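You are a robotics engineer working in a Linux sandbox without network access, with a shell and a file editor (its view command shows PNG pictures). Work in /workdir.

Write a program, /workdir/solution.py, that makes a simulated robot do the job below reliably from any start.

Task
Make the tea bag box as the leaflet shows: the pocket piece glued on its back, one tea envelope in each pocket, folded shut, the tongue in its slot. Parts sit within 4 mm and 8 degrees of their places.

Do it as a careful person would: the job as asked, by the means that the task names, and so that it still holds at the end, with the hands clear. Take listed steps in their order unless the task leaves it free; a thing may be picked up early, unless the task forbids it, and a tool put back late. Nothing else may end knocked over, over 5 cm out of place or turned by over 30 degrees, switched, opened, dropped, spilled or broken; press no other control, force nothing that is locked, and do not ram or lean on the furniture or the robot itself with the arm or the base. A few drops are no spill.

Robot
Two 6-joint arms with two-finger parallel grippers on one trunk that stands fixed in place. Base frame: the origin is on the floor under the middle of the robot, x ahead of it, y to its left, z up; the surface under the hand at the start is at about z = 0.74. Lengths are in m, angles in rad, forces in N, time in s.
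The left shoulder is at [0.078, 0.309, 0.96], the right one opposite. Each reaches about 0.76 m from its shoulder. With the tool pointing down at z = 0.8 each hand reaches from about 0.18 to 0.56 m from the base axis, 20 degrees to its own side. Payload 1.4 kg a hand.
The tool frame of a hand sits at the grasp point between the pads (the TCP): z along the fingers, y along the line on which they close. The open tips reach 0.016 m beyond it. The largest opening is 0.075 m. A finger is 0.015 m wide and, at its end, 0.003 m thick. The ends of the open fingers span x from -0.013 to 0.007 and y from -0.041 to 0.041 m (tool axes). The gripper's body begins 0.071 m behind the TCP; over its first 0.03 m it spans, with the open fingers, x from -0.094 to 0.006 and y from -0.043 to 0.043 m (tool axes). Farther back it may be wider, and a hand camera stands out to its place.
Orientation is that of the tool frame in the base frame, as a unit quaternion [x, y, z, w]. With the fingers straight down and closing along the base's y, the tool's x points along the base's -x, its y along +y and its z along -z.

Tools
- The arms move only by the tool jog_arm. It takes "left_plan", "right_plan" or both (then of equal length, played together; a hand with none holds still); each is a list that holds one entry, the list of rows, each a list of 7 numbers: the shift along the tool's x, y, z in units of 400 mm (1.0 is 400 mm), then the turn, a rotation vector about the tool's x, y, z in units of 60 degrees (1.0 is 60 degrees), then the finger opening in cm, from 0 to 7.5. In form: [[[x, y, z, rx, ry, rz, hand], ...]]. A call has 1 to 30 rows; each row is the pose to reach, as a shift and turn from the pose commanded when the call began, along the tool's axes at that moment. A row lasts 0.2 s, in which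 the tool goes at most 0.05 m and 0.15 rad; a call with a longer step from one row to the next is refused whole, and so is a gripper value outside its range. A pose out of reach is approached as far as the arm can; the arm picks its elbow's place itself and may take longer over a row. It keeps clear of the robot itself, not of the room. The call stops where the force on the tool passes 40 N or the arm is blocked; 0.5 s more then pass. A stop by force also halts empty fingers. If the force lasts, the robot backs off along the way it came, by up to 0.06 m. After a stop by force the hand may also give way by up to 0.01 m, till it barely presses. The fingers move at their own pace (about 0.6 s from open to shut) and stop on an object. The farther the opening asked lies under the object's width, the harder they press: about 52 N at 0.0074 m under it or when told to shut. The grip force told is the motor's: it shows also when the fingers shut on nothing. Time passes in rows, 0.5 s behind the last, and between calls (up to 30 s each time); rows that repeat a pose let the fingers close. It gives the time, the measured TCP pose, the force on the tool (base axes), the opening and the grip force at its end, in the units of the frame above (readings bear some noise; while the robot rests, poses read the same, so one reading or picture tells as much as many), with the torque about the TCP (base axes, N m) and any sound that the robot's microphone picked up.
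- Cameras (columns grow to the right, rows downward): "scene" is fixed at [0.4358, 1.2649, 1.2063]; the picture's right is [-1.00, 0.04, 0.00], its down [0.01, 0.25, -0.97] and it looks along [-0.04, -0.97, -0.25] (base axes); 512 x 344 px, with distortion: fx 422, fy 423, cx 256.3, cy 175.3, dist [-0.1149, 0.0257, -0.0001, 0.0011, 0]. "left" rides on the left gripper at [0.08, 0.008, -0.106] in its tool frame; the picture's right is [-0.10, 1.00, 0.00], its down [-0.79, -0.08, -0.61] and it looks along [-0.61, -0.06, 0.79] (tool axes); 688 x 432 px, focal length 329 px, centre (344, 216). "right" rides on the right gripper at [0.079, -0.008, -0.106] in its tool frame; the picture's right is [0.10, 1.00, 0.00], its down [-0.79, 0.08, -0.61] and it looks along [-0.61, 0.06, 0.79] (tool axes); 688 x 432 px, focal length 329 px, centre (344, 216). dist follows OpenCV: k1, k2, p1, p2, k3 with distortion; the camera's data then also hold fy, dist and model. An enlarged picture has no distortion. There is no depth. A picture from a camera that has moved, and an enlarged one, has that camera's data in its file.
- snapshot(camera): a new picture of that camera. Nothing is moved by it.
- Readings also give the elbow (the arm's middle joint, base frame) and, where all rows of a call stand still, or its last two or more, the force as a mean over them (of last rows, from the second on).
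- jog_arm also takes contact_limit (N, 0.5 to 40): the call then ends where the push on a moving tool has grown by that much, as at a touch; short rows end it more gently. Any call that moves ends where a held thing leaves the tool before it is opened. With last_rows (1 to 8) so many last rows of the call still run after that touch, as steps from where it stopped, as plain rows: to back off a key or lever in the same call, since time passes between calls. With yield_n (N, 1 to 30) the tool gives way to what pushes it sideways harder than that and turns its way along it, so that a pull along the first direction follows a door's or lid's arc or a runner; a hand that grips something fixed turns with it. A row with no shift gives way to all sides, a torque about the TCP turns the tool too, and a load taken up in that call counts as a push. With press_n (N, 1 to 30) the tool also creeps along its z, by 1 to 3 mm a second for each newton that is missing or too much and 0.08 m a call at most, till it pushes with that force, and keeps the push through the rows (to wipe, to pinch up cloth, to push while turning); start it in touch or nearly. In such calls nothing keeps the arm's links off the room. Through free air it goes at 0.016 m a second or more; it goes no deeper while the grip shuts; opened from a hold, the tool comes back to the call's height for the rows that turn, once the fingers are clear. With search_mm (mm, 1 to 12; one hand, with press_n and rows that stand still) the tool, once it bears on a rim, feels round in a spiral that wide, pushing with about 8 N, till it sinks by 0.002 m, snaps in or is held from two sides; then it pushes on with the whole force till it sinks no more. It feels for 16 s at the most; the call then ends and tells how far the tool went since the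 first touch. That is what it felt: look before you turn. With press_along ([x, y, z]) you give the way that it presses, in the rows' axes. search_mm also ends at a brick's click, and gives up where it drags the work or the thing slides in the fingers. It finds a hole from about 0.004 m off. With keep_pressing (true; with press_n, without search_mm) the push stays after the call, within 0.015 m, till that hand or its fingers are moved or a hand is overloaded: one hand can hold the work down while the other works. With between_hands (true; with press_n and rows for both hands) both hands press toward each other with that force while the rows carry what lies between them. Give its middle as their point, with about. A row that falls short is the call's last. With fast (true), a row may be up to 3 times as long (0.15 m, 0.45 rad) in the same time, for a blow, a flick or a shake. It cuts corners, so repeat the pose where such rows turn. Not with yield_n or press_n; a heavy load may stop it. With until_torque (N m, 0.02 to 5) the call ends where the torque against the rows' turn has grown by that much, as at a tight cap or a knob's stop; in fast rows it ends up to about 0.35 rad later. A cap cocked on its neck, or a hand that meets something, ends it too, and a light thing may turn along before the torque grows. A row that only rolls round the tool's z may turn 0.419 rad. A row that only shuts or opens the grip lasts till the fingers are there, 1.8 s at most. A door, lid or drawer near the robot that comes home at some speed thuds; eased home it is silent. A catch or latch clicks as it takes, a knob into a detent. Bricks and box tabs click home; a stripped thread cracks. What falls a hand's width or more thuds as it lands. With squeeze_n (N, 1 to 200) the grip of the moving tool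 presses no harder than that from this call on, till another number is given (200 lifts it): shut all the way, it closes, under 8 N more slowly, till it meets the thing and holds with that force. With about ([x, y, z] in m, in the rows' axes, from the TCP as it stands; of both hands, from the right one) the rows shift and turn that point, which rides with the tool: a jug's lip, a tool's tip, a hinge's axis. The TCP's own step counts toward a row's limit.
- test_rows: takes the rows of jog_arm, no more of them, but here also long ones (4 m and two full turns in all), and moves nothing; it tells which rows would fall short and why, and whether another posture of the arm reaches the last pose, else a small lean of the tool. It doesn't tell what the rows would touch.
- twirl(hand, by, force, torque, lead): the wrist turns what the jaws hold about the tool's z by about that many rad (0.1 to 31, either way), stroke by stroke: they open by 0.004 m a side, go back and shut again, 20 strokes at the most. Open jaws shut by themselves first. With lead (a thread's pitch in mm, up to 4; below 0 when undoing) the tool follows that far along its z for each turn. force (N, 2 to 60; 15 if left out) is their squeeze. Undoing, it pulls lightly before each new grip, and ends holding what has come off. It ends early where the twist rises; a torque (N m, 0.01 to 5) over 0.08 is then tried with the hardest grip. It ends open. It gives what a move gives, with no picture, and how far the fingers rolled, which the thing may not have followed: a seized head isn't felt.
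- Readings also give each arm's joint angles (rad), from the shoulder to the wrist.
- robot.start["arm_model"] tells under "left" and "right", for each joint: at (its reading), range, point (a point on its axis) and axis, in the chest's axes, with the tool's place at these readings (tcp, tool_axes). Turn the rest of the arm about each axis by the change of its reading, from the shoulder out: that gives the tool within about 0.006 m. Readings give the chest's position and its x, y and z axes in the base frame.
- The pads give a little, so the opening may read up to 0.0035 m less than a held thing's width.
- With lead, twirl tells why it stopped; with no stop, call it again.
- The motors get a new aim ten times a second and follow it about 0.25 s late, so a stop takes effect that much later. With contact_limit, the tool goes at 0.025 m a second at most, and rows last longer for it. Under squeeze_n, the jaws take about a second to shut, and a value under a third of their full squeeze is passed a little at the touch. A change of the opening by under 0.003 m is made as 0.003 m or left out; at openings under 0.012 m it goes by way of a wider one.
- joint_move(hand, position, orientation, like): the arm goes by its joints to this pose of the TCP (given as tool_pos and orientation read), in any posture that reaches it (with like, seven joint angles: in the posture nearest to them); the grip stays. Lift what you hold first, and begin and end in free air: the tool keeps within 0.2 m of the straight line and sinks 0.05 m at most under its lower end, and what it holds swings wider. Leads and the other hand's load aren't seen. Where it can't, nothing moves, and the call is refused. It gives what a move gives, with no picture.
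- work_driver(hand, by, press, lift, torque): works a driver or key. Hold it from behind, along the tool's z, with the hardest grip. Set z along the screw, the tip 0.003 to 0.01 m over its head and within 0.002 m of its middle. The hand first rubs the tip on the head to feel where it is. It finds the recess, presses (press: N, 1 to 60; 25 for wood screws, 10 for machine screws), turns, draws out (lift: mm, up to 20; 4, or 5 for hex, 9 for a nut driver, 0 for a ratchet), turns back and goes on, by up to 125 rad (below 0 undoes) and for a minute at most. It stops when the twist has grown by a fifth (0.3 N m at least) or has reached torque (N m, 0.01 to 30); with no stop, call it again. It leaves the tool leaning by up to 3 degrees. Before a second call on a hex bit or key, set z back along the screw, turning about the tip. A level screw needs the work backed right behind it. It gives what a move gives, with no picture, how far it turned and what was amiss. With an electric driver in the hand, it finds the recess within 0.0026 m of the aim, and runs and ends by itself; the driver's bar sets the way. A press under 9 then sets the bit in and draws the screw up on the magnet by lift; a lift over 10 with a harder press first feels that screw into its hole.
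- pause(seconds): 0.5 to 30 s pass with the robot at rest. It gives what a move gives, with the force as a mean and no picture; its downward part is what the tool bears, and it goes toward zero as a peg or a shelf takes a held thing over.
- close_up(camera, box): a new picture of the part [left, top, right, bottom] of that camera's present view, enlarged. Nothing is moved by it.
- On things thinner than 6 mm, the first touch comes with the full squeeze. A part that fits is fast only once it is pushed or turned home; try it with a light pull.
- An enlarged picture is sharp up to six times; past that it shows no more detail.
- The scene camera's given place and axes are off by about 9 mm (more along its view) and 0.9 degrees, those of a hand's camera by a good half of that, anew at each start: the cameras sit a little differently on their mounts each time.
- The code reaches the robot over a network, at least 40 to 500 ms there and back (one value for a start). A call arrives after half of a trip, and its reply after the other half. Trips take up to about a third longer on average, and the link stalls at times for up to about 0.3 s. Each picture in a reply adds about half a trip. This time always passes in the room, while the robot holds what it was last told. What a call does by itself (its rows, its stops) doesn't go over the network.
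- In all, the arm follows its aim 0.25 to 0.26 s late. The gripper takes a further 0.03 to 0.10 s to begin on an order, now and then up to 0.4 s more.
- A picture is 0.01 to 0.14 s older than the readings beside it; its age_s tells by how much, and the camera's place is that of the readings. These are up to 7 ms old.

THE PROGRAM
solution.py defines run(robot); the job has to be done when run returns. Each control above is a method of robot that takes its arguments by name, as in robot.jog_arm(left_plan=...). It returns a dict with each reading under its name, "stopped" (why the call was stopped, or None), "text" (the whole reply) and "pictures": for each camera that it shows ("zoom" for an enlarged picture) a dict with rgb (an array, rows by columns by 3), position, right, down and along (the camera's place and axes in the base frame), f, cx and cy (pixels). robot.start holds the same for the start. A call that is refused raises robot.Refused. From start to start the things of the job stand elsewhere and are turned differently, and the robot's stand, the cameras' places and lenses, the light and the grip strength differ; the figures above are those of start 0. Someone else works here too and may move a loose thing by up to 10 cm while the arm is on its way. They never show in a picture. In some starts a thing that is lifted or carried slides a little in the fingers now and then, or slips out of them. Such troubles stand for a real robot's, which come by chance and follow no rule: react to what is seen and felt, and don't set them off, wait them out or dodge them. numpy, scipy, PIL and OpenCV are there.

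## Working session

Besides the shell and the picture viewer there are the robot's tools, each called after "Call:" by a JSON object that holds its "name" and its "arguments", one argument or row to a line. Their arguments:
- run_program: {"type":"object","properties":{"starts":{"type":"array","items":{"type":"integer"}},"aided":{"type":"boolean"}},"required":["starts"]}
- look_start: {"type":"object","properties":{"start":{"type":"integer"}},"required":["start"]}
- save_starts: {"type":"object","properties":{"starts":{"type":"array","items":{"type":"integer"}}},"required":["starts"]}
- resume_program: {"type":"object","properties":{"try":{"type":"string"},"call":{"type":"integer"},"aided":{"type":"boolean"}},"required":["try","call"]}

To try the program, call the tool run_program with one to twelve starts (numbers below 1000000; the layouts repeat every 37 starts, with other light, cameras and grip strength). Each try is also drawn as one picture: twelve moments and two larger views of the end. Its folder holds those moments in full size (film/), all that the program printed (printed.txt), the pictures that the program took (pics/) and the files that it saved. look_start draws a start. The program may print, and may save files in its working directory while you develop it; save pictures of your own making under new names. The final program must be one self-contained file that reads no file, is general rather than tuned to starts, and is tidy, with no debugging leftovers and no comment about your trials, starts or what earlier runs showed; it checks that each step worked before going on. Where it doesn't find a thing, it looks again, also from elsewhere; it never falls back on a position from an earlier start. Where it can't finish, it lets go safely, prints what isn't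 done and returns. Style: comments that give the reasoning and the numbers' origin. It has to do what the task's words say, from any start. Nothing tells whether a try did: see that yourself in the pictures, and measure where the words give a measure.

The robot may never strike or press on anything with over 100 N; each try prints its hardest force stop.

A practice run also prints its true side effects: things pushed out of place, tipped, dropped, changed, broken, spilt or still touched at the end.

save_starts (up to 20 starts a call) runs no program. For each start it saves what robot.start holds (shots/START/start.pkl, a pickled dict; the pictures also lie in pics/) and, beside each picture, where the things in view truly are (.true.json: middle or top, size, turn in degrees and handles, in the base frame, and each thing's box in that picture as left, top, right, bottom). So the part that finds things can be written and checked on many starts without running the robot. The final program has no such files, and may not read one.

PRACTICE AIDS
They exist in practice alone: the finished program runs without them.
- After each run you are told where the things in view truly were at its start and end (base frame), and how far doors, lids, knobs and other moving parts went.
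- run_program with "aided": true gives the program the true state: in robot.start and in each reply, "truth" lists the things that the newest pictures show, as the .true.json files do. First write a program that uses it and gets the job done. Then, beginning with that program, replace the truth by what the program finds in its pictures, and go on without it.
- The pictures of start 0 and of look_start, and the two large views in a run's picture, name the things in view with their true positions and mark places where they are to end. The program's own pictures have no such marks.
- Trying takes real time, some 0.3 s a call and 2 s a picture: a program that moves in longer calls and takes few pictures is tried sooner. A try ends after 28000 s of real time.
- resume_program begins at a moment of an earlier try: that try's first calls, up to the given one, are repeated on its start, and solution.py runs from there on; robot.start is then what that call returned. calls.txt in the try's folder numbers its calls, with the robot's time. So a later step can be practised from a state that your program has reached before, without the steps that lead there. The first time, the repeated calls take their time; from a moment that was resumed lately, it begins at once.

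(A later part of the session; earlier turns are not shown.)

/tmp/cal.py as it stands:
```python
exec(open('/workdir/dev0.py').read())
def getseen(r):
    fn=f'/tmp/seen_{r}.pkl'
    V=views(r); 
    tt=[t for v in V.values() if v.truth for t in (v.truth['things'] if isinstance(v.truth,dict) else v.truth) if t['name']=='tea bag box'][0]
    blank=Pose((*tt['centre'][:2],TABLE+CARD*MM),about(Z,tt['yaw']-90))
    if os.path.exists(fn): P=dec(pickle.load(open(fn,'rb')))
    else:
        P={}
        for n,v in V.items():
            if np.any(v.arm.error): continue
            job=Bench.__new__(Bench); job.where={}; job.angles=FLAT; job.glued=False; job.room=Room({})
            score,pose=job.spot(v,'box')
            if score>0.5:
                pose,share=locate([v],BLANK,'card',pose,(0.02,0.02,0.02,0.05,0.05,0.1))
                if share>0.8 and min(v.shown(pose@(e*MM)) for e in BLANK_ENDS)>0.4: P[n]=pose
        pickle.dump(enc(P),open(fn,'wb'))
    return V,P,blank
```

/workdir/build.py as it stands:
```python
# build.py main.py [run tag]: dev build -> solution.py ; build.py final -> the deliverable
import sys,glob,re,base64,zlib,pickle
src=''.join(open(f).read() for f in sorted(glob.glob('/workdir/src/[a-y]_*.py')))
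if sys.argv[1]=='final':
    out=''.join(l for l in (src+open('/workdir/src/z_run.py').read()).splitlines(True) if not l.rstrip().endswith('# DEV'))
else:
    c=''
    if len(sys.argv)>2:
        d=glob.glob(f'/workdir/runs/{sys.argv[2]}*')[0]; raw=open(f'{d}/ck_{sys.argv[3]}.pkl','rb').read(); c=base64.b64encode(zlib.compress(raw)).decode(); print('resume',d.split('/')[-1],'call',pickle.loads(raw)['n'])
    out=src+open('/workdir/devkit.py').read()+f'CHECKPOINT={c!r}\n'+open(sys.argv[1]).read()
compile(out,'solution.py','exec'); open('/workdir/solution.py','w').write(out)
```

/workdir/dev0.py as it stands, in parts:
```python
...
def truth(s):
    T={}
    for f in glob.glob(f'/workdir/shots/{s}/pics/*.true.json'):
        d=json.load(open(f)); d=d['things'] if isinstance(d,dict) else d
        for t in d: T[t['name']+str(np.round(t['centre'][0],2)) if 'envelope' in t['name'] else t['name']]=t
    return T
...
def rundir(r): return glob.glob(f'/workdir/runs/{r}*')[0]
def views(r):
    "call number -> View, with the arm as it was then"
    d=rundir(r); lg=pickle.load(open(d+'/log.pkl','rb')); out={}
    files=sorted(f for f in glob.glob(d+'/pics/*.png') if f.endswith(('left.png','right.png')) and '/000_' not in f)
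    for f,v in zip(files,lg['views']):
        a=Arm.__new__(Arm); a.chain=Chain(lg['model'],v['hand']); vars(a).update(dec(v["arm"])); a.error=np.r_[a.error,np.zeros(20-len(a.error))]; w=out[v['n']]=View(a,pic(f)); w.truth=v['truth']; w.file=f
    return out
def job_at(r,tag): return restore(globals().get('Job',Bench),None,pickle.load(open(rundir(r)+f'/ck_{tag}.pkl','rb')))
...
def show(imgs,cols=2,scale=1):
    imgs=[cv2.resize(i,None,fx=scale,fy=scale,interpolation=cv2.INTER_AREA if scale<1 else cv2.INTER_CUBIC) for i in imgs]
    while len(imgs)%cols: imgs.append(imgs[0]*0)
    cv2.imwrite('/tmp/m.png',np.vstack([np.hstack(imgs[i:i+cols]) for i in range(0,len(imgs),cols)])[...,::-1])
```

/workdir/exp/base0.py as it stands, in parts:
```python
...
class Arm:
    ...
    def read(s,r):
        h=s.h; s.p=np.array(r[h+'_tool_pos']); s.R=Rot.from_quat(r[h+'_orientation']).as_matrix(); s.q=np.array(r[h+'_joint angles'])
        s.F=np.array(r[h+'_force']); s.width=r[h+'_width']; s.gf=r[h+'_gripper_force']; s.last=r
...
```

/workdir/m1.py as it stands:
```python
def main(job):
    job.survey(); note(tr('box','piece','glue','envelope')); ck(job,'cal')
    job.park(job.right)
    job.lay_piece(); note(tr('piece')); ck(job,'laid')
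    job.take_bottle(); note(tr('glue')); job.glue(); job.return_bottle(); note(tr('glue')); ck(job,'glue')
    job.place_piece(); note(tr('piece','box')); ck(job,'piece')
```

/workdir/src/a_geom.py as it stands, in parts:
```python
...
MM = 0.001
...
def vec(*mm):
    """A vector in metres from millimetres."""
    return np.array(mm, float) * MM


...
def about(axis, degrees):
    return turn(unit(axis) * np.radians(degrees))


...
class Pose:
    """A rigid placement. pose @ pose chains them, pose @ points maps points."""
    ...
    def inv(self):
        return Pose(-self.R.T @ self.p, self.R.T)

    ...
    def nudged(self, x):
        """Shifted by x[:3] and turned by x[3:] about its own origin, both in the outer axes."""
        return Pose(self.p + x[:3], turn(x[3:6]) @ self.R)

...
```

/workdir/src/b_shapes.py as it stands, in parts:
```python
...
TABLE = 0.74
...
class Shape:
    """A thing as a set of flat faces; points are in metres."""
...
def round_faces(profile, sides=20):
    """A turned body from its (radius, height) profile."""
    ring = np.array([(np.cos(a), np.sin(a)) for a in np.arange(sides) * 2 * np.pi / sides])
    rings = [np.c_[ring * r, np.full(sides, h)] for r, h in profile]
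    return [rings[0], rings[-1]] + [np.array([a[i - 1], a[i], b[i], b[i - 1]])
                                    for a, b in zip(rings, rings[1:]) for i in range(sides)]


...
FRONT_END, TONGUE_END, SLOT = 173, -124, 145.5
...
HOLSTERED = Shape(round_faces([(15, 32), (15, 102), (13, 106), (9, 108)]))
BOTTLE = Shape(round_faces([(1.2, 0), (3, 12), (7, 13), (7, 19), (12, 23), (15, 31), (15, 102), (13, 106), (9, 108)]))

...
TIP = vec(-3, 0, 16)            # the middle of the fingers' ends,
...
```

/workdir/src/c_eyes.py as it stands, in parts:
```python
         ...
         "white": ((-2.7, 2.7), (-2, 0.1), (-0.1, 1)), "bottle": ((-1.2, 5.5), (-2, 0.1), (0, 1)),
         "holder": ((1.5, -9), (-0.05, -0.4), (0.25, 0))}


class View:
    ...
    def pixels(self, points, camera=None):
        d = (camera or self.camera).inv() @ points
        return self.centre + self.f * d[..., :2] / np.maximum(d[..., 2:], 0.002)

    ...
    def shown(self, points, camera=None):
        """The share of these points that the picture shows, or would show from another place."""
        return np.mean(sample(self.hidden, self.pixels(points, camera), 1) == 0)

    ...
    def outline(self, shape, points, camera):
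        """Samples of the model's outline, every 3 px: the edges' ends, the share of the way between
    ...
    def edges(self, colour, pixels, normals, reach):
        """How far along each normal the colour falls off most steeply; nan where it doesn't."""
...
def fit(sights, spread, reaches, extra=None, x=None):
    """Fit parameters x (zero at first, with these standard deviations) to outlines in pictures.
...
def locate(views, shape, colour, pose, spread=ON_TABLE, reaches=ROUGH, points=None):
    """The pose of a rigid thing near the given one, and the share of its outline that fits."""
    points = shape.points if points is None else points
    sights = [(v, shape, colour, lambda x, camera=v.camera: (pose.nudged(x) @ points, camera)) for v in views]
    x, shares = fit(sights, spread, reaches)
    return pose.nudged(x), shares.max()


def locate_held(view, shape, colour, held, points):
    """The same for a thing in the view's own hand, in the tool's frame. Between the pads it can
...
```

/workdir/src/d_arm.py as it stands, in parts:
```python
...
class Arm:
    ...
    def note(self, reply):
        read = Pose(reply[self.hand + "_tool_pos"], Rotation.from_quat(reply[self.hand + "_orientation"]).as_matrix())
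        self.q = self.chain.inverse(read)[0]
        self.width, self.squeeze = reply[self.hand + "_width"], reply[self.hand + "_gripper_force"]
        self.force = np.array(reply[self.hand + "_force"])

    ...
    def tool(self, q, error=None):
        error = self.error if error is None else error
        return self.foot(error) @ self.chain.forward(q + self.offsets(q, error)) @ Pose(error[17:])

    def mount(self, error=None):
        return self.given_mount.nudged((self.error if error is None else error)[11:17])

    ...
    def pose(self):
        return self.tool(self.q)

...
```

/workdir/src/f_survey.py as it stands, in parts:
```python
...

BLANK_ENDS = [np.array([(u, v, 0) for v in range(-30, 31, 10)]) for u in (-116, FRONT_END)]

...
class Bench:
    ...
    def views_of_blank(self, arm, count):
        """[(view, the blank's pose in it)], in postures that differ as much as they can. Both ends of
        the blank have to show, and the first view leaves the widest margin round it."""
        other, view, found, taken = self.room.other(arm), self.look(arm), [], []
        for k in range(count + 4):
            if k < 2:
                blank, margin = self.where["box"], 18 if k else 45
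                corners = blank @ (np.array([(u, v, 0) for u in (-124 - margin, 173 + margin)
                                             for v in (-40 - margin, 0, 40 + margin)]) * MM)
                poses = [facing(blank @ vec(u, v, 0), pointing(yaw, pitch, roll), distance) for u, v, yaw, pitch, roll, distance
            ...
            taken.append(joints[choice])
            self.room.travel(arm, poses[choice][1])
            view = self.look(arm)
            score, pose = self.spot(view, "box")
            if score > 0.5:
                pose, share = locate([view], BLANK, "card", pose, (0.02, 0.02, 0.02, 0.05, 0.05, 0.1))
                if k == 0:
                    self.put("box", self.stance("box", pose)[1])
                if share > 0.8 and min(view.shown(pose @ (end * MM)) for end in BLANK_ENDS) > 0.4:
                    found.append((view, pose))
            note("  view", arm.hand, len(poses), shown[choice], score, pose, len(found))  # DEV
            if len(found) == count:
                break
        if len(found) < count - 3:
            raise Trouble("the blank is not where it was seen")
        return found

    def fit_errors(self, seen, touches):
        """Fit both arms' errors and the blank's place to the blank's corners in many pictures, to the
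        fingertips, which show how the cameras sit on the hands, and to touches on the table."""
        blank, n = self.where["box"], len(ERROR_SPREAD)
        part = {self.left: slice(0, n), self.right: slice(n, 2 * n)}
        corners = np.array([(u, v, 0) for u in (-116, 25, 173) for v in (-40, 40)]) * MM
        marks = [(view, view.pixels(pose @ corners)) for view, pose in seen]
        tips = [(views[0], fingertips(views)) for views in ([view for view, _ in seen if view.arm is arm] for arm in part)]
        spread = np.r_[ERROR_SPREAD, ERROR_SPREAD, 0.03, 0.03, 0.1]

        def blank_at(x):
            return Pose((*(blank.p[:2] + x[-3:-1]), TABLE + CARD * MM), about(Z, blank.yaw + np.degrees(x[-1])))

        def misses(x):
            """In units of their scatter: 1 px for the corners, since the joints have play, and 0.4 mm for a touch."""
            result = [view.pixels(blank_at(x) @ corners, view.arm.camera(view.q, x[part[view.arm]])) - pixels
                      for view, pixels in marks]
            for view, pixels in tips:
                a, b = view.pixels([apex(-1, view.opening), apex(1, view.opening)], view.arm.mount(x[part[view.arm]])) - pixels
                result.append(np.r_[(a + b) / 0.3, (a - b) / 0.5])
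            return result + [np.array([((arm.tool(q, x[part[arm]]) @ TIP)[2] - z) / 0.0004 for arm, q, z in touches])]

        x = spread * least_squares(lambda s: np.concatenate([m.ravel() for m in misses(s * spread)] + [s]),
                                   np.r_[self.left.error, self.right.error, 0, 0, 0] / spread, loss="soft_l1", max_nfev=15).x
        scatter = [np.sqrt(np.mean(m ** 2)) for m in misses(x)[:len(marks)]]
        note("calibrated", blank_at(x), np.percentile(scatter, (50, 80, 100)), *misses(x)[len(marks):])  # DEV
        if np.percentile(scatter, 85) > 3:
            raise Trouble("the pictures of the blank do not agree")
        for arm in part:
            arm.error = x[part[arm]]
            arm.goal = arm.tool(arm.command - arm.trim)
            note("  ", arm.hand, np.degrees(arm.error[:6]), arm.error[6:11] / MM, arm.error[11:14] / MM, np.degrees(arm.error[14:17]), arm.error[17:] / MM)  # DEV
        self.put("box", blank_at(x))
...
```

```bash
cd /workdir && python3 - <<'E'
s=open('src/f_survey.py').read()
s=s.replace('''BLANK_ENDS = [np.array([(u, v, 0) for v in range(-30, 31, 10)]) for u in (-116, FRONT_END)]''','''BLANK_ENDS = [np.array([(u, v, 0) for v in range(-30, 31, 10)]) * MM for u in (-116, FRONT_END)]
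BLANK_MARKS = np.array([(u, v, 0) for u in (-116, 25, FRONT_END) for v in (-40, 40)]) * MM''')
s=s.replace("view.shown(pose @ (end * MM))","view.shown(pose @ end)")
s=s.replace("found.append((view, pose))","found.append((view, view.pixels(pose @ BLANK_MARKS)))")
s=s.replace("[(view, the blank's pose in it)]","[(view, the pixels of the blank's marks)]")
s=s.replace('''        corners = np.array([(u, v, 0) for u in (-116, 25, 173) for v in (-40, 40)]) * MM
        marks = [(view, view.pixels(pose @ corners)) for view, pose in seen]
''','')
s=s.replace("blank_at(x) @ corners","blank_at(x) @ BLANK_MARKS").replace("for view, pixels in marks]","for view, pixels in seen]").replace("len(marks)","len(seen)")
a=s.index("        x = spread * least_squares(lambda s"); b=s.index("        scatter = ")
s=s[:a]+'''        x = np.r_[self.left.error, self.right.error, 0, 0, 0]
        for loss in ("linear", "soft_l1"):
            x = spread * least_squares(lambda s: np.concatenate([m.ravel() for m in misses(s * spread)] + [s]),
                                       x / spread, loss=loss, f_scale=2, max_nfev=6).x
'''+s[b:]
open('src/f_survey.py','w').write(s)
E
cat > /tmp/a.py <<'E'
exec(open('/tmp/cal.py').read().replace('pose@(e*MM)','pose@e'))
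r='026'
V,P,blank=getseen(r)
job=job_at(r,'cal')
lg=pickle.load(open(rundir(r)+'/log.pkl','rb'))
seen=[]
for n,p in P.items():
    v=V[n]; px=v.pixels(p@BLANK_MARKS); v.arm=job.arms[v.arm.hand]; seen.append((v,px))
for a in job.arms.values(): a.error=a.error*0
t0=time.time(); job.fit_errors(seen,[]); print(time.time()-t0)
touches=[]
L=[l for l in lg['log'] if 103<l[0]<=167]
for (n,name,kw,rr),nx in zip(L,L[1:]):
    h='left' if 'left_plan' in kw else 'right'
    if rr[h+'_force'][2]>3.5 and len(nx[2].get(h+'_plan',[[]])[0])>1:
        job.arms[h].note(rr); touches.append((job.arms[h],job.arms[h].q,TABLE-0.00012*(rr[h+'_force'][2]-0.7)))
print(np.array([(arm.tool(q) @ TIP)[2] - z for arm, q, z in touches]) / MM)
job.fit_errors(seen,touches)
E
python3 /tmp/a.py
```

```text
calibrated ([435.4  34.5 741.5] mm, [  0.    0.  -26.5] deg) [0.48 0.66 1.04] [-0.01 0. -0.03 -0.03] [0.02 0.04 0.12 0.29] []
   left [-0.44 0.79 -0.87 0.84 -0.26 -2.8 ] [ -0.59 1.46 0.08 2.84 -12.36] [ 5.5 -3.27 -2.55] [ 0.16 -0.48 0.17] [ 0.43 -0.03 -0.49]
   right [-0.48 0.08 -0.35 -0.03 -1.95 1.89] [ 0.52 -1.41 -5.24 4.91 -10.73] [-1.11 -1.75 -4.28] [-0.11 -0.23 -0.13] [ 1.95 -1.27 -1.06]
2.9581212997436523
[ 1.05  1.19  1.28 -0.33 -0.29 -0.5 ]
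calibrated ([435.5  34.5 741.5] mm, [  0.    0.  -26.5] deg) [0.45 0.67 1.06] [-0. -0.1 0.85 -0.11] [ 0.03 0.07 -0.1 0.26] [ 0.03 0.38 0.59 0.07 0.05 -0.38]
   left [-0.42 0.93 -0.95 0.87 -0.25 -2.79] [ -0.9 1.29 -0.59 3.59 -16.03] [ 5.65 -3.26 -2.9 ] [ 0.16 -0.46 0.17] [ 0.07 -0.05 -0.07]
   right [-0.48 -0. -0.32 -0.03 -1.95 1.88] [ 0.89 -1.28 -4.61 3.62 -9.14] [-1.11 -1.74 -4.18] [-0.11 -0.25 -0.13] [ 2.08 -1.27 -1.11]
```

```bash
cd /workdir && cat > /tmp/a.py <<'E'
exec(open('/workdir/dev0.py').read())
V=views('026')
print([n for n in V if n>170])
ks=[n for n in V if n>=224]
show([V[n].rgb for n in ks],3,0.75)
E
python3 /tmp/a.py
```

```text
[171, 175, 179, 182, 188, 197, 207, 213, 216, 224, 238, 242, 267, 270, 278, 287]
```

View /tmp/m.png

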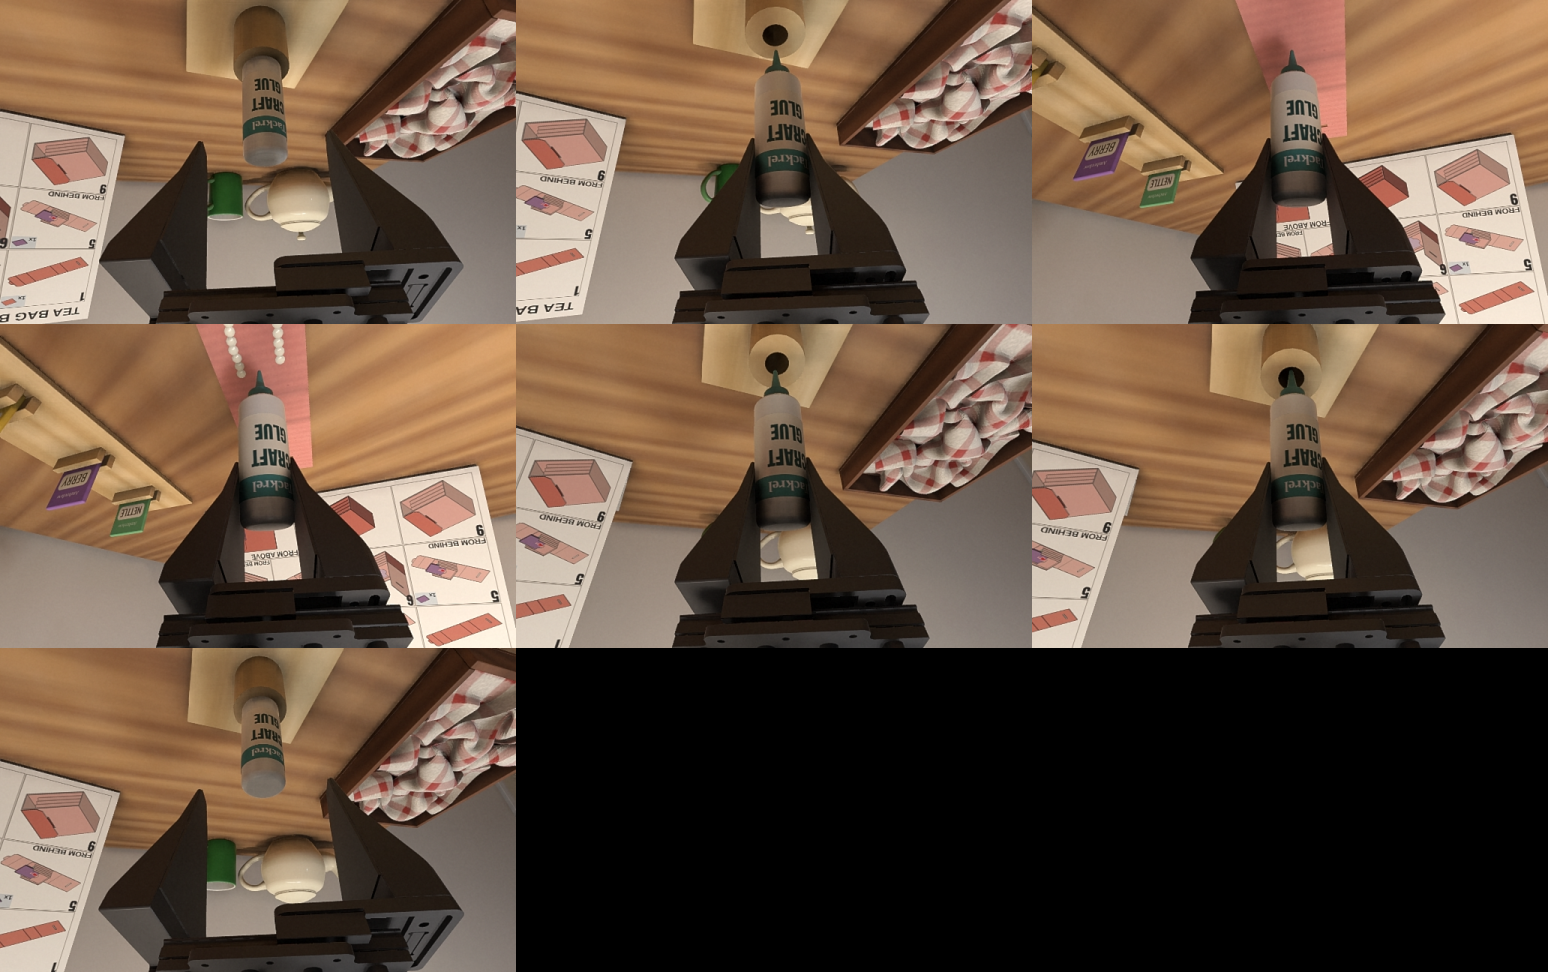

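```bash
cd /workdir && cat >> /tmp/a.py <<'E'
E
cat > /tmp/b.py <<'E'
exec(open('/tmp/cal.py').read().replace('pose@(e*MM)','pose@e'))
E={'left':np.r_[np.radians([-0.42,0.93,-0.95,0.87,-0.25,-2.79]),vec(-0.9,1.29,-0.59,3.59,-16.03),vec(5.65,-3.26,-2.9),np.radians([0.16,-0.46,0.17]),0,0,0]}
V=views('026')
for v in V.values():
    if v.arm.hand=='left': v.arm.error=E['left']
def rings(v,P,prof,k=4,box=(280,0,440,290)):
    im=cv2.resize(v.rgb[box[1]:box[3],box[0]:box[2]],None,fx=k,fy=k,interpolation=cv2.INTER_CUBIC)
    im=np.clip(im*1.4,0,255).astype(np.uint8)
    for r,h in prof:
        pts=P@np.array([vec(r*np.cos(a),r*np.sin(a),h) for a in np.arange(0,6.3,0.2)])
        for p in (v.pixels(pts)-box[:2]+0.5)*k-0.5: cv2.circle(im,tuple(np.round(p).astype(int)),1,(255,0,255),-1)
    return im
H=Shape(round_faces([(21,0),(21,42)]))
for n in (175,216,224,287): print(locate([V[n]],HOLSTERED,'bottle',Pose((0.521,0.330,0.760))), locate([V[n]],H,'holder',Pose((0.521,0.330,0.748))))
P=Pose((0.5205,0.3305,0.760))
a=rings(V[224],P,[(21,-12),(21,30),(15,80),(15,95),(15,104),(12,108)],3)
b=rings(V[270],P,[(21,-12),(21,30),(8,30)],3)
v=V[238]; d=v.arm.pose.p-V[224].arm.pose.p
lg=pickle.load(open(rundir('026')+'/log.pkl','rb'))
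arm=V[238].arm; q0=arm.q; arm.note([l for l in lg['log'] if l[0]==230][0][3]); held=arm.pose.inv()@P; held.p[1]=0; arm.q=q0
print(held)
c=rings(v,arm.pose@held,[(1,0),(3,14),(7,20),(15,32),(15,80),(15,95),(12,108)],3)
show([a,b,c],3)
E
python3 /tmp/b.py
```

```text
(([520.5 331.2 761. ] mm, [0.  0.3 0.9] deg), np.float64(0.8235294117647058)) (([519.5 331.4 748.1] mm, [ 0.  -0.  -3.5] deg), np.float64(0.5625))
(([517.2 331.1 762. ] mm, [ 0.1  0.2 -1. ] deg), np.float64(0.8582677165354331)) (([516.7 331.3 750.1] mm, [-0.1  0.1 12.9] deg), np.float64(0.6941176470588235))
(([518.  331.8 762.1] mm, [0.1 0.2 4.2] deg), np.float64(0.7720588235294118)) (([518.3 332.  749.7] mm, [-0.   0.   1.9] deg), np.float64(0.6893203883495146))
(([518.8 330.7 762.6] mm, [ 0.   0.4 -0.1] deg), np.float64(0.7666666666666667)) (([518.9 331.2 749.4] mm, [-0.   0.  12.7] deg), np.float64(0.6451612903225806))
([38.2  0.  74.4] mm, [  26.  -148.2   -6.4] deg)
```

View /tmp/m.png

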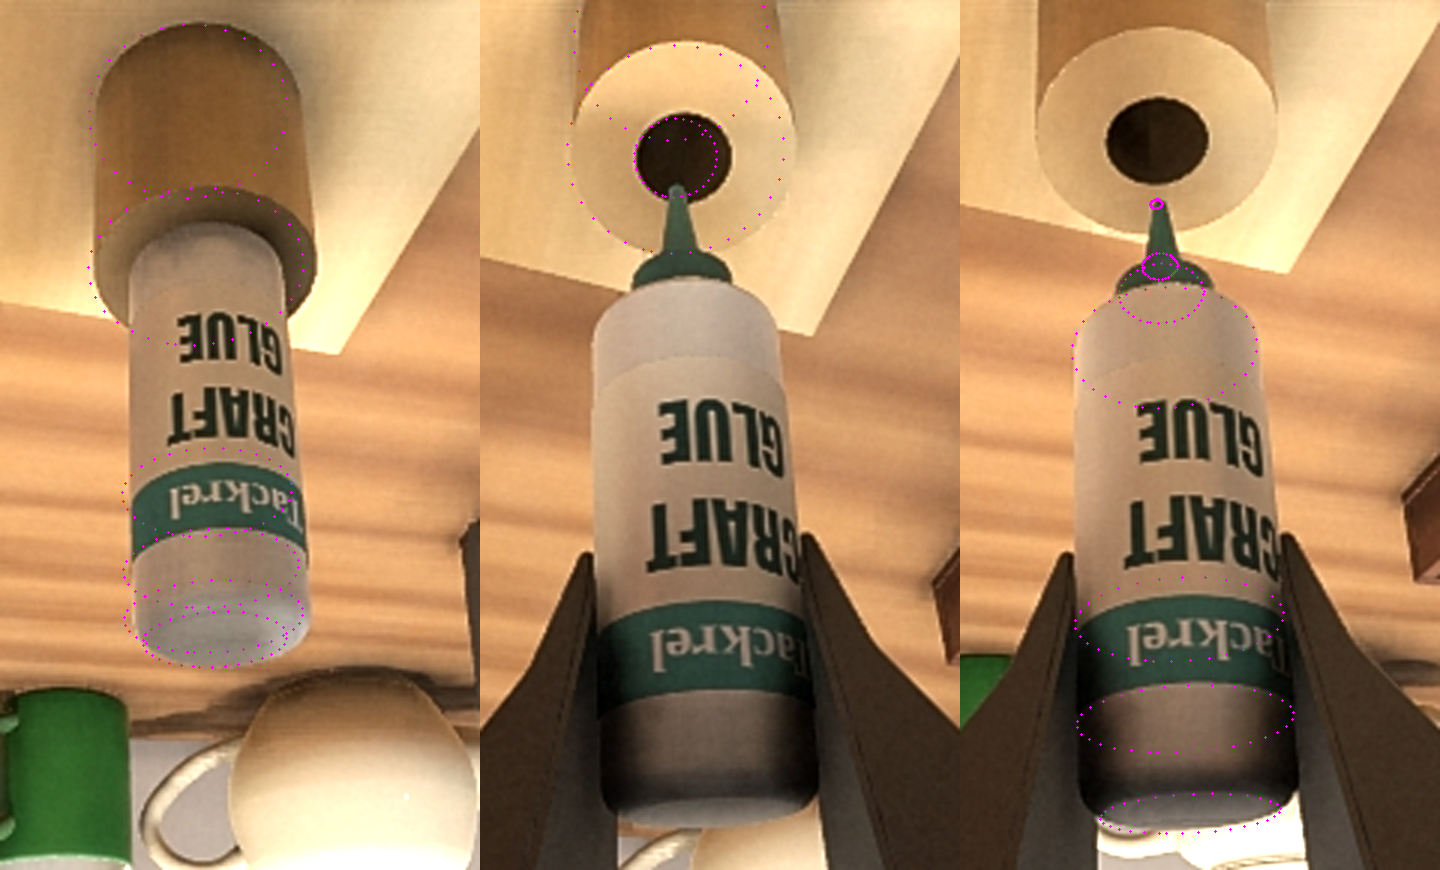

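```bash
cd /workdir && python3 - <<'E'
s=open('src/b_shapes.py').read()
s=s.replace('''BOTTLE = Shape(round_faces([(1.2, 0), (3, 12), (7, 13), (7, 19), (12, 23), (15, 31), (15, 102), (13, 106), (9, 108)]))''',
'''BOTTLE = Shape(round_faces([(1.2, 0), (3.2, 15), (8, 16), (8, 26), (15, 30), (15, 102), (13, 106), (9, 108)]))
HOLE = Shape(round_faces([(9.3, 29.9), (9.3, 30)]))         # the holder's, in the same frame''')
open('src/b_shapes.py','w').write(s)
s=open('src/c_eyes.py').read()
s=s.replace(''',
         "holder": ((1.5, -9), (-0.05, -0.4), (0.25, 0))}''','}')
open('src/c_eyes.py','w').write(s)
E
python3 build.py m1.py
```

```text
(no output)
```

Call:
{"name": "run_program", "arguments": {
  "starts": [0,9],
  "aided": true
}}

```text
start 0: the program ran to its end; ended at 468 s after 338 calls; force stops 0; side effects: none; picture: runs/027_start0/film.png
truly, at the start (base frame, m): tea bag box middle [0.435, 0.03, 0.741], turned 63.0 degrees; pleated pocket piece middle [0.379, 0.334, 0.792], turned -93.0 degrees; tea envelope middle [0.486, -0.25, 0.782], turned -110.0 degrees; tea envelope middle [0.318, -0.187, 0.782], turned -110.0 degrees; tea envelope middle [0.402, -0.218, 0.782], turned -110.0 degrees; sachet board middle [0.402, -0.218, 0.753], turned -110.0 degrees; tea bag box bottom middle [0.493, 0.001, 0.741], turned to 0.0 degrees (shut 90.0, open 0.0); tea bag box top middle [0.376, 0.06, 0.741], turned to 0.0 degrees (shut 90.0, open 0.0); craft glue middle [0.521, 0.326, 0.814], turned -93.0 degrees; glue board middle [0.436, 0.331, 0.765], turned -93.0 degrees; tea bag box front middle [0.549, -0.028, 0.741], turned to 0.0 degrees (shut 90.0, open 0.0); tea bag box flap middle [0.345, 0.075, 0.741], turned to 0.0 degrees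 (shut 90.0, open 0.0); tea bag box tongue middle [0.327, 0.084, 0.741], turned to 0.0 degrees (shut 90.0, open 0.0); tea towel middle [0.576, 0.567, 0.761], its own corners [[0.457, 0.638, 0.747], [0.457, 0.482, 0.759], [0.693, 0.496, 0.747], [0.693, 0.637, 0.747]], 32% lying open; linen tray middle [0.575, 0.565, 0.76], turned -90.0 degrees; leaflet middle [0.764, -0.067, 0.873], turned -110.0 degrees
truly, at the end (base frame, m): tea bag box middle [0.434, 0.03, 0.741], turned 63.0 degrees; pleated pocket piece middle [0.436, 0.03, 0.761], turned 64.0 degrees; tea envelope middle [0.486, -0.25, 0.782], turned -110.0 degrees; tea envelope middle [0.318, -0.187, 0.782], turned -110.0 degrees; tea envelope middle [0.402, -0.218, 0.782], turned -110.0 degrees; tea bag box bottom middle [0.492, 0.001, 0.741], turned to 0.1 degrees (shut 90.0, open 0.0); tea bag box top middle [0.375, 0.06, 0.741], turned to 0.1 degrees (shut 90.0, open 0.0); tea bag box flap middle [0.344, 0.075, 0.741], turned to -0.0 degrees (shut 90.0, open 0.0); tea bag box front middle [0.549, -0.027, 0.741], turned to -0.0 degrees (shut 90.0, open 0.0); sachet board middle [0.402, -0.218, 0.753], turned -110.0 degrees; craft glue middle [0.496, 0.323, 0.814], turned -89.0 degrees; glue board middle [0.412, 0.328, 0.765], turned -94.0 degrees; leaflet middle [0.764, -0.067, 0.873], turned -110.0 degrees
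truly, parts that move: tea bag box bottom turns from 90 (shut) to 0 (open) degrees: 0 at the start, 0 to 0.1 on the way, 0.1 at the end; tea bag box top turns from 90 (shut) to 0 (open) degrees: 0 at the start, 0 to 0.1 on the way, 0.1 at the end; tea bag box front turns from 90 (shut) to 0 (open) degrees: 0 at the start, 0 to 0 on the way, -0 at the end; tea bag box flap turns from 90 (shut) to 0 (open) degrees: 0 at the start, 0 to 0 on the way, -0 at the end; tea bag box tongue turns from 90 (shut) to 0 (open) degrees: 0 at the start, 0 to 0 on the way, -0 at the end

start 9: the program ran to its end; ended at 310 s after 233 calls; force stops 0; side effects: none; picture: runs/027_start9/film.png
truly, at the start (base frame, m): tea bag box middle [0.388, -0.107, 0.741], turned -68.0 degrees; pleated pocket piece middle [0.327, 0.202, 0.792], turned -71.0 degrees; tea envelope middle [0.475, -0.322, 0.782], turned -82.0 degrees; tea envelope middle [0.296, -0.346, 0.782], turned -82.0 degrees; tea envelope middle [0.386, -0.334, 0.782], turned -82.0 degrees; glue board middle [0.381, 0.22, 0.765], turned -71.0 degrees; sachet board middle [0.386, -0.334, 0.753], turned -82.0 degrees; craft glue middle [0.462, 0.247, 0.814], turned -71.0 degrees; tea bag box front middle [0.268, -0.155, 0.741], turned to 0.0 degrees (shut 90.0, open 0.0); tea bag box bottom middle [0.327, -0.131, 0.741], turned to 0.0 degrees (shut 90.0, open 0.0); tea bag box top middle [0.449, -0.082, 0.741], turned to 0.0 degrees (shut 90.0, open 0.0); tea bag box flap middle [0.481, -0.069, 0.741], turned to 0.0 degrees (shut 90.0, open 0.0); linen tray middle [0.575, 0.465, 0.76], turned -90.0 degrees; tea towel middle [0.576, 0.467, 0.761], its own corners [[0.457, 0.538, 0.747], [0.457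, 0.382, 0.759], [0.693, 0.396, 0.747], [0.693, 0.537, 0.747]], 32% lying open; tea bag box tongue middle [0.499, -0.062, 0.741], turned to 0.0 degrees (shut 90.0, open 0.0)
truly, at the end (base frame, m): tea bag box middle [0.388, -0.107, 0.741], turned -68.0 degrees; pleated pocket piece middle [0.346, 0.076, 0.758], turned 113.0 degrees; tea envelope middle [0.475, -0.322, 0.782], turned -82.0 degrees; tea envelope middle [0.296, -0.346, 0.782], turned -82.0 degrees; tea envelope middle [0.386, -0.334, 0.782], turned -82.0 degrees; glue board middle [0.381, 0.22, 0.765], turned -71.0 degrees; craft glue middle [0.529, 0.251, 0.773], turned -94.0 degrees; sachet board middle [0.386, -0.334, 0.753], turned -82.0 degrees; tea towel middle [0.576, 0.467, 0.761], its own corners [[0.457, 0.538, 0.747], [0.457, 0.382, 0.759], [0.693, 0.396, 0.747], [0.693, 0.537, 0.747]], 32% lying open; linen tray middle [0.575, 0.465, 0.76], turned -90.0 degrees; tea bag box front middle [0.268, -0.155, 0.741], turned to -0.0 degrees (shut 90.0, open 0.0); tea bag box bottom middle [0.327, -0.131, 0.741], turned to 0.1 degrees (shut 90.0, open 0.0); tea bag box tongue middle [0.499, -0.062, 0.741], turned to -0.0 degrees (shut 90.0, open 0.0); tea bag box flap middle [0.481, -0.069, 0.741], turned to -0.0 degrees (shut 90.0, open 0.0); tea bag box top middle [0.449, -0.082, 0.741], turned to 0.2 degrees (shut 90.0, open 0.0); leaflet middle [0.672, -0.036, 0.873], turned -94.0 degrees
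truly, parts that move: tea bag box front turns from 90 (shut) to 0 (open) degrees: 0 at the start, 0 to 0 on the way, -0 at the end; tea bag box bottom turns from 90 (shut) to 0 (open) degrees: 0 at the start, 0 to 0.1 on the way, 0.1 at the end; tea bag box top turns from 90 (shut) to 0 (open) degrees: 0 at the start, 0 to 0.2 on the way, 0.2 at the end; tea bag box flap turns from 90 (shut) to 0 (open) degrees: 0 at the start, 0 to 0 on the way, -0 at the end; tea bag box tongue turns from 90 (shut) to 0 (open) degrees: 0 at the start, 0 to 0 on the way, -0 at the end
```

```bash
cd /workdir && for s in 0 9; do cat runs/027_start$s/out.txt | grep -v ' spot \| view \|   left \|   right \|^  ' | cut -c1-230; done
```

```text
#94 t161 calibrated ([434.4  34.2 741.5] mm, [  0.    0.  -26.7] deg) [0.47 0.67 1.18] [-0.01 -0.01 -0.06 -0.03] [-0. 0.04 0.13 0.16] []
#164 t240 touch misses [ 0.75 0.9 0.89 -0.57 -0.6 -0.25]
#164 t240 calibrated ([434.7  34.2 741.5] mm, [  0.    0.  -26.7] deg) [0.48 0.7 1.19] [-0. -0.08 0.53 -0.09] [ 0. 0.07 -0.13 0.13] [-0.01 0.37 0.34 -0.33 -0.41 0.44]
#168 t248   ease look at the bottle 1.9797
#172 t253   sight bottle 0.7284 ([519.5 331.  760.8] mm, [-0.1  0.3  2.4] deg) [-0.88 1.89 0.82]
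#179 t262 box=[435.  30. 741.]/63.0/0 piece=[379. 334. 792.]/-93.0/90 envelope=[ 486. -250.  782.]/-110.0/90 envelope=[ 318. -187.  782.]/-110.0/90 envelope=[ 402. -218.  782.]/-110.0/90 glue=[521. 326. 814.]/-93.0/0
#179 t262 == checkpoint cal
#180 t264   ease take the piece 1.6774
#184 t268   sight piece 0.9895 ([397.  338.1 792.2] mm, [-125.7    3.2  126.2] deg) [ 0.89 0.7 -1.47]
#193 t276   sight piece 0.9765 ([397.6 338.2 792.1] mm, [-125.8    2.7  126.5] deg) [ 0.61 0.04 -0.04]
#199 t284   shut on piece 0.0677 7.8 [0.1 1.1 0.6]
#200 t286   ease lay the piece down 1.4366
#200 t286   lay ([316.3 202.6 740. ] mm, [  -0.   -0. -139.] deg) 25
#203 t291   held piece 0.7284 ([-19.5  -0.3  27.3] mm, [-158.4   -0.4  -85.3] deg) [ 1.11 -0.33 -0.71] [ 0.12 -1.88 0.24]
#208 t299   sight piece 1.0 ([316.9 203.8 740.5] mm, [  -0.2   -0.2 -138.9] deg) [0.51 1.18 0.49]
#208 t299 piece=[317. 198. 758.]/-49.0/0
#208 t299 == checkpoint laid
#208 t299   ease take the bottle 2.1574
#211 t304   sight bottle 0.8462 ([517.5 332.6 761.8] mm, [0.1 0.1 6.4] deg) [-2. 1.66 1.03]
#216 t308   sight bottle 0.7698 ([517.5 330.7 761.1] mm, [0.2 0.1 3.4] deg) [-0.07 -1.91 -0.71]
#221 t317   shut on bottle 0.0292 12.1 [1.3 0.2 0. ]
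#227 t323   held bottle 0.8447 ([33.9  0.6 72.9] mm, [   1.8 -159.4    0.3] deg) [-7.74 0.6 2.45] [-0.26 -9.43 0.05]
#227 t323 glue=[520. 325. 858.]/-94.0/1
#230 t327   held bottle 0.5534 ([33.4  0.6 73.3] mm, [   1.9 -159.7    0.5] deg) [-0.56 0.05 0.41] [-0.12 -0.3 0.06]
#230 t327   sight box 0.9841 ([434.1  34.7 741. ] mm, [  0.    0.  -26.6] deg) [-0.56 0.54 -0.54]
#239 t338   bead [ 25.28 -17.45 2.27] [-4.5 1.9 0.1]
#250 t351   bead [25.16 17.8 2.8 ] [-2.7 1.3 -0.6]
#258 t360   held bottle 0.9126 ([34.   0.3 73.1] mm, [   1.8 -159.     0.2] deg) [ 0.65 -0.3 -0.17] [ 0.15 0.63 -0.08]
#268 t371   home [ 3.69 0.35 -1.67] [-0.3 -1.1 9.6]
#272 t376   sight bottle 0.7886 ([494.4 327.7 761.7] mm, [0.  0.3 4.1] deg) [-23.13 -2.63 0.53]
#272 t376 glue=[496. 323. 814.]/-89.0/0
#272 t376 == checkpoint glue
#272 t376   ease take the piece 1.7481
#275 t383   sight piece 0.9903 ([317.6 201.6 740.6] mm, [   0.2   -0.  -139.1] deg) [ 0.71 -2.21 0.07]
#283 t390   sight piece 0.9736 ([317.4 202.  740.3] mm, [   0.3    0.1 -139. ] deg) [-0.17 0.43 -0.24]
#289 t398   shut on piece 0.0677 7.9 [ 0.3 -0.8 -0.2]
#292 t400   held piece 0.9945 ([ 5.8 -0.2 28.3] mm, [ -0.1 178.7   0. ] deg) [-2.36 -0.24 1.48] [ 0.04 -1.35 0.01]
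#301 t412   sight box 0.9815 ([434.6  34.1 740.7] mm, [ -0.   -0.1 -26.7] deg) [ 0.52 -0.59 -0.25]
#301 t412 box=[435.  30. 741.]/63.0/0 piece=[436.  30. 812.]/64.0/1
#311 t422   sight box 0.9636 ([434.9  33.8 741.1] mm, [ -0.   -0.1 -26.7] deg) [ 0.27 -0.33 0.38]
#311 t422 box=[435.  30. 741.]/63.0/0 piece=[436.  30. 780.]/64.0/1
#319 t429   sight box 0.9623 ([435.8  33.2 740.3] mm, [ -0.   -0.1 -26.7] deg) [ 0.91 -0.55 -0.84]
#319 t429 box=[435.  30. 741.]/63.0/0 piece=[437.  30. 775.]/63.0/1
#331 t441   press 6.1 ([-1.2  0.2 -0.7] mm, [0.  0.2 0.1] deg)
#338 t468   sight box 0.9902 ([433.6  34.7 741.7] mm, [ -0.5   0.2 -26.7] deg) [-2.22 1.51 1.43]
#338 t468 box=[434.  30. 741.]/63.0/0 piece=[436.  30. 761.]/64.0/1
#338 t468 == checkpoint piece
#338 t468 end cpu 26.0199
#98 t146 calibrated ([ 393.3 -104.8  741.5] mm, [  -0.    -0.  -158.7] deg) [0.61 0.69 1.04] [ 0.03 0.04 0.26 -0.44] [-0.03 0.02 0.13 -0.3 ] []
#100 t155 touch misses []
#100 t155 calibrated ([ 394.9 -105.7  741.5] mm, [  -0.    -0.  -158.7] deg) [0.6 0.69 1.04] [ 0.03 0.04 0.26 -0.44] [-0.03 0.02 0.13 -0.3 ] []
#103 t160   ease look at the bottle 2.0189
#108 t166   sight bottle 0.7531 ([467.1 250.5 759.8] mm, [-0.2  0.   1.4] deg) [-3.36 3.09 -0.25]
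#119 t178 box=[ 388. -107.  741.]/-68.0/0 piece=[327. 202. 792.]/-71.0/90 envelope=[ 475. -322.  782.]/-82.0/90 envelope=[ 296. -346.  782.]/-82.0/90 envelope=[ 386. -334.  782.]/-82.0/90 glue=[462. 247. 814.]/-71.0/0
#119 t178 == checkpoint cal
#120 t180   ease take the piece 1.1423
#124 t185   sight piece 0.9421 ([348.7 210.5 789.8] mm, [ 117.2   19.  -117.5] deg) [-3.42 1.96 1.53]
#133 t192   sight piece 0.9481 ([348.1 210.7 790.2] mm, [ 117.1   19.3 -117.4] deg) [-0.56 0.21 0.42]
#139 t199   shut on piece 0.0676 7.2 [-1.8 1.9 0.3]
#140 t200   ease lay the piece down 1.3078
#140 t200   lay ([352.7  80.8 740. ] mm, [ 0.   0.  22.5] deg) 25
#144 t210   held piece 0.9815 ([-23.3  -0.2  30. ] mm, [154.1  -0.2  92.5] deg) [ 0.37 -0.16 -1.45] [ 0.01 -2.01 -0.16]
#149 t217   sight piece 1.0 ([351.8  79.2 741.3] mm, [-0.1  0.  22.7] deg) [-0.81 -1.68 1.3 ]
#149 t217 piece=[346.  76. 758.]/113.0/0
#149 t217 == checkpoint laid
#149 t217   ease take the bottle 2.1208
#154 t226   sight bottle 0.8017 ([463.2 252.1 758.5] mm, [-0.1 -0.   4. ] deg) [-3.92 1.64 -1.26]
#162 t233   sight bottle 0.7 ([463.3 251.5 758.4] mm, [-0.1 -0.  10.3] deg) [ 0.04 -0.65 -0.13]
#170 t240   sight bottle 0.8243 ([463.2 251.3 758.4] mm, [ 0.   0.  10.9] deg) [-0.1 -0.15 -0.01]
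#175 t248   shut on bottle 0.0293 11.2 [ 0.2 -0.3 -0.7]
#181 t253   held bottle 0.807 ([35.8  0.4 74. ] mm, [ -11.1 -156.6    2.8] deg) [-6.66 0.4 3.87] [-0.38 -6.88 0.16]
#181 t253 glue=[460. 247. 859.]/-72.0/1
#185 t259   held bottle 0.9224 ([36.7  0.6 73.4] mm, [ -11.2 -155.6    2.5] deg) [ 0.96 0.19 -0.64] [ 0.28 1.03 -0.15]
#185 t259   sight box 0.9485 ([ 395.2 -103.7  741.3] mm, [  -0.1    0.1 -158.8] deg) [ 0.31 1.94 -0.22]
#194 t269   bead [ 24.13 -16.82 1.56] [ 0.6 -1.3 -0.8]
#206 t282   bead [25.48 17.4 2.19] [ 2.7 -3.2 -1. ]
#217 t293   held bottle 0.7739 ([35.9  0.1 74.2] mm, [ -11.2 -156.3    2.6] deg) [-0.83 -0.48 0.81] [-0.15 -0.72 0.02]
#229 t305   home [-27.44 -0.6 -10.1 ] [5.2 1.7 9.2]
#233 t309   sight bottle 0.0763 ([469.6 247.8 760. ] mm, [ 0.  -0.  10.3] deg) [ 6.41 -3.02 1.65]
#233 t309 CRASH Traceback (most recent call last):
<run_path>.Trouble: the bottle is not where it was

#233 t309 end cpu 27.1575
```

```bash
cd /workdir && cat > /tmp/b.py <<'E'
exec(open('/workdir/dev0.py').read())
ims=[]
for r,n,h0 in (('027_start0',227,(41.64,0,70.45,-150)),('027_start9',181,None)):
    V=views(r); v=V[n]
    lg=pickle.load(open(rundir(r)+'/log.pkl','rb'))
    t=[t for t in (v.truth['things'] if isinstance(v.truth,dict) else v.truth) if t['name']=='craft glue'][0]
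    n0=[k for k in V if k<n][-1]
    P=locate([V[n0]],HOLSTERED,'bottle',Pose((*t['centre'][:2],0.76)))[0]; P=Pose((*P.p[:2],0.76))
    arm=v.arm; q0=arm.q; arm.note([l for l in lg['log'] if l[0]==n-6][0][3]); held=arm.pose.inv()@P; held.p[1]=0; arm.q=q0
    print(held, (arm.pose@held).p, t['centre'])
    k=4; box=(290,50,430,290)
    for pose in (held,locate_held(v,BOTTLE,'bottle',held,BOTTLE.points)[0]):
        im=np.clip(cv2.resize(v.rgb[box[1]:box[3],box[0]:box[2]],None,fx=k,fy=k,interpolation=cv2.INTER_CUBIC)*1.4,0,255).astype(np.uint8)
        ends,share,px,nn=v.outline(BOTTLE,pose@BOTTLE.points,arm.mount()); off=v.edges('bottle',px,nn,4)
        for p,n_,o in zip(px,nn,off):
            cv2.circle(im,tuple(np.round((p-box[:2]+0.5)*k-0.5).astype(int)),1,(255,0,255),-1)
            if np.isfinite(o): cv2.circle(im,tuple(np.round((p+n_*o-box[:2]+0.5)*k-0.5).astype(int)),1,(0,255,255),-1)
        ims.append(im)
    print(cv2.blur(v.colours,(3,3))[[75,205,225],[357,360,335]])
show(ims,4,0.7)
E
python3 /tmp/b.py
```

```text
([42.1  0.  71.5] mm, [   6.2 -150.    -1.6] deg) [0.52 0.33 0.8 ] [0.52, 0.325, 0.858]
[[-0.16  0.09]
 [-0.42  0.22]
 [-0.56  0.17]]
([41.6  0.  68.7] mm, [   3.6 -150.    -1.1] deg) [0.46 0.25 0.8 ] [0.46, 0.247, 0.859]
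[[ 0.03 -0.01]
 [-0.66  0.25]
 [-0.15  0.22]]
```

View /tmp/m.png

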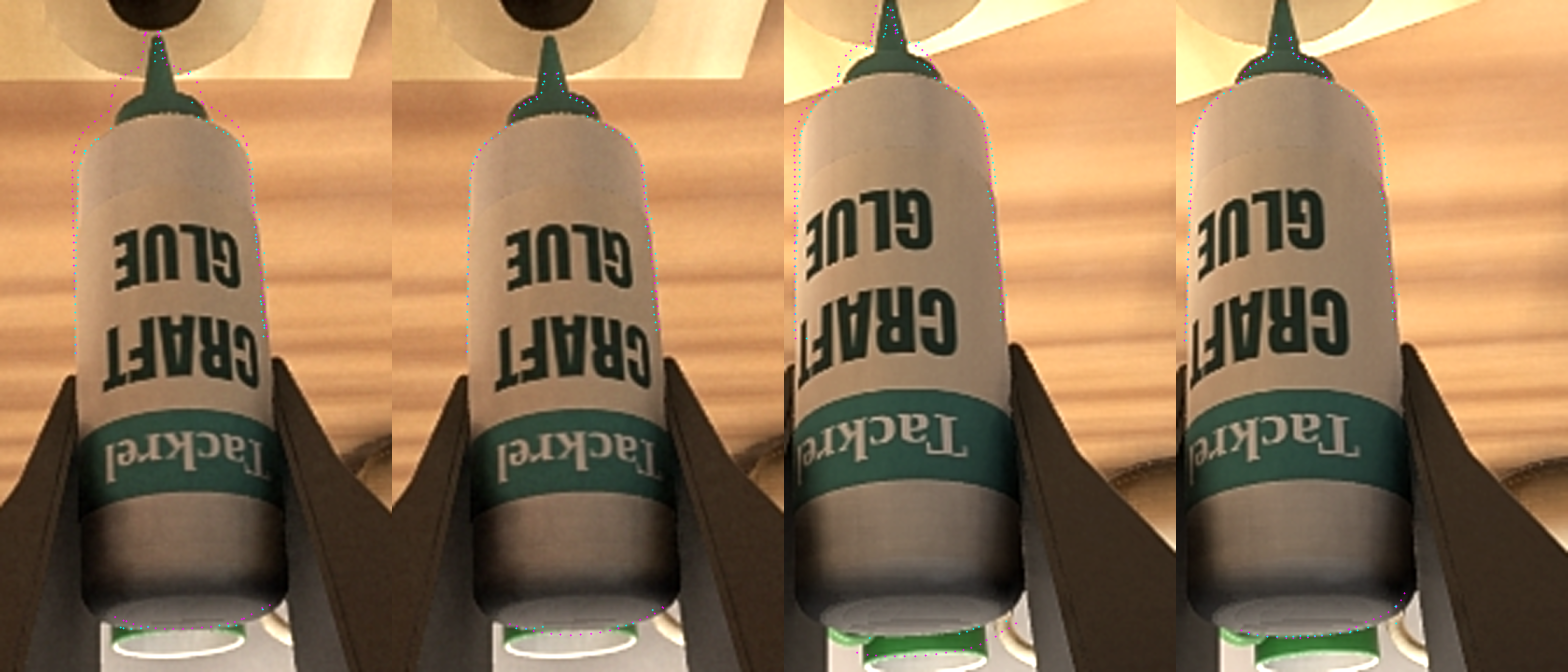

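```bash
cd /workdir && cat > /tmp/b.py <<'E'
exec(open('/workdir/dev0.py').read())
data=[]
for r,ns in (('027_start0',(227,230,258)),('027_start9',(181,185,217)),('026',(238,270))):
    V=views(r)
    data.append([V[n] for n in ns])
def mk(p):
    body=round_faces([(p[5]-2,p[4]),(p[5],p[4]+2),(p[5],102),(p[5]-2,106),(9,108)])
    noz=round_faces([(p[0],0),(p[1],p[2]),(p[3],p[2]+0.01),(p[3],p[2]+p[8])])
    band=[np.array([(p[5]*np.cos(a),p[5]*np.sin(a),h) for a,h in((a0,p[6]),(a0+0.2,p[6]),(a0+0.2,p[7]),(a0,p[7]))]) for a0 in np.pi+np.arange(-1.2,1.1,0.2)]
    return Shape(body),Shape(noz),Shape(band)
p0=np.array([1.2,3.2,18,7.5,31,14.8,83,94.5,3]); S=mk(p0)
held0=Pose(vec(41.8,0,70.5),about(Y,-150))
print(held0@vec(-15,0,83))
sights=[]
import functools
@functools.lru_cache(100)
def mkc(t): return mk(p0+np.array(t))
for i,vs in enumerate(data[:2]):
    for v in vs:
        for k,c in enumerate(('bottle','green','green')):
            sights.append((v,S[k],c,lambda x,k=k,i=i,v=v:(Pose().nudged(x[9+6*i:15+6*i])@held0@mkc(tuple(x[:9]))[k].points,v.arm.mount())))
x,sh=fit(sights,np.r_[0.5,0.5,3,1,3,0.5,3,3,2,[0.0005,0.001,0.0005,0.01,0.003,0.01]*2],(8,5,3,2,2))
print(p0+x[:9],x[9:]*1000,sh)
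ims=[]
for j in (0,9):
    v=sights[j][0];k=4; box=(290,40,430,290)
    im=np.clip(cv2.resize(v.rgb[box[1]:box[3],box[0]:box[2]],None,fx=k,fy=k,interpolation=cv2.INTER_CUBIC)*1.4,0,255).astype(np.uint8)
    for v,s,c,pl in sights[j:j+3]:
        ends,share,px,nn=v.outline(s,*pl(x)); off=v.edges(c,px,nn,3)
        for p,n_,o in zip(px,nn,off):
            cv2.circle(im,tuple(np.round((p-box[:2]+0.5)*k-0.5).astype(int)),2,(255,0,255),-1)
            if np.isfinite(o): cv2.circle(im,tuple(np.round((p+n_*o-box[:2]+0.5)*k-0.5).astype(int)),1,(0,255,255),-1)
    ims.append(im)
show(ims,2,0.9)
E
python3 /tmp/b.py
```

```text
[ 0.01  0.   -0.01]
[ 0.8   2.94 21.75  8.08 30.56 14.87 83.11 93.98  3.  ] [ -0.11  -0.44   0.4  -12.92   1.44   6.25   0.93  -0.13   0.56 -14.2   -2.08   6.74] [0.74 0.53 0.9  0.64 0.53 0.93 0.97 0.53 0.88 0.81 0.47 0.91 0.91 0.51 0.95 0.74 0.49 0.93]
```

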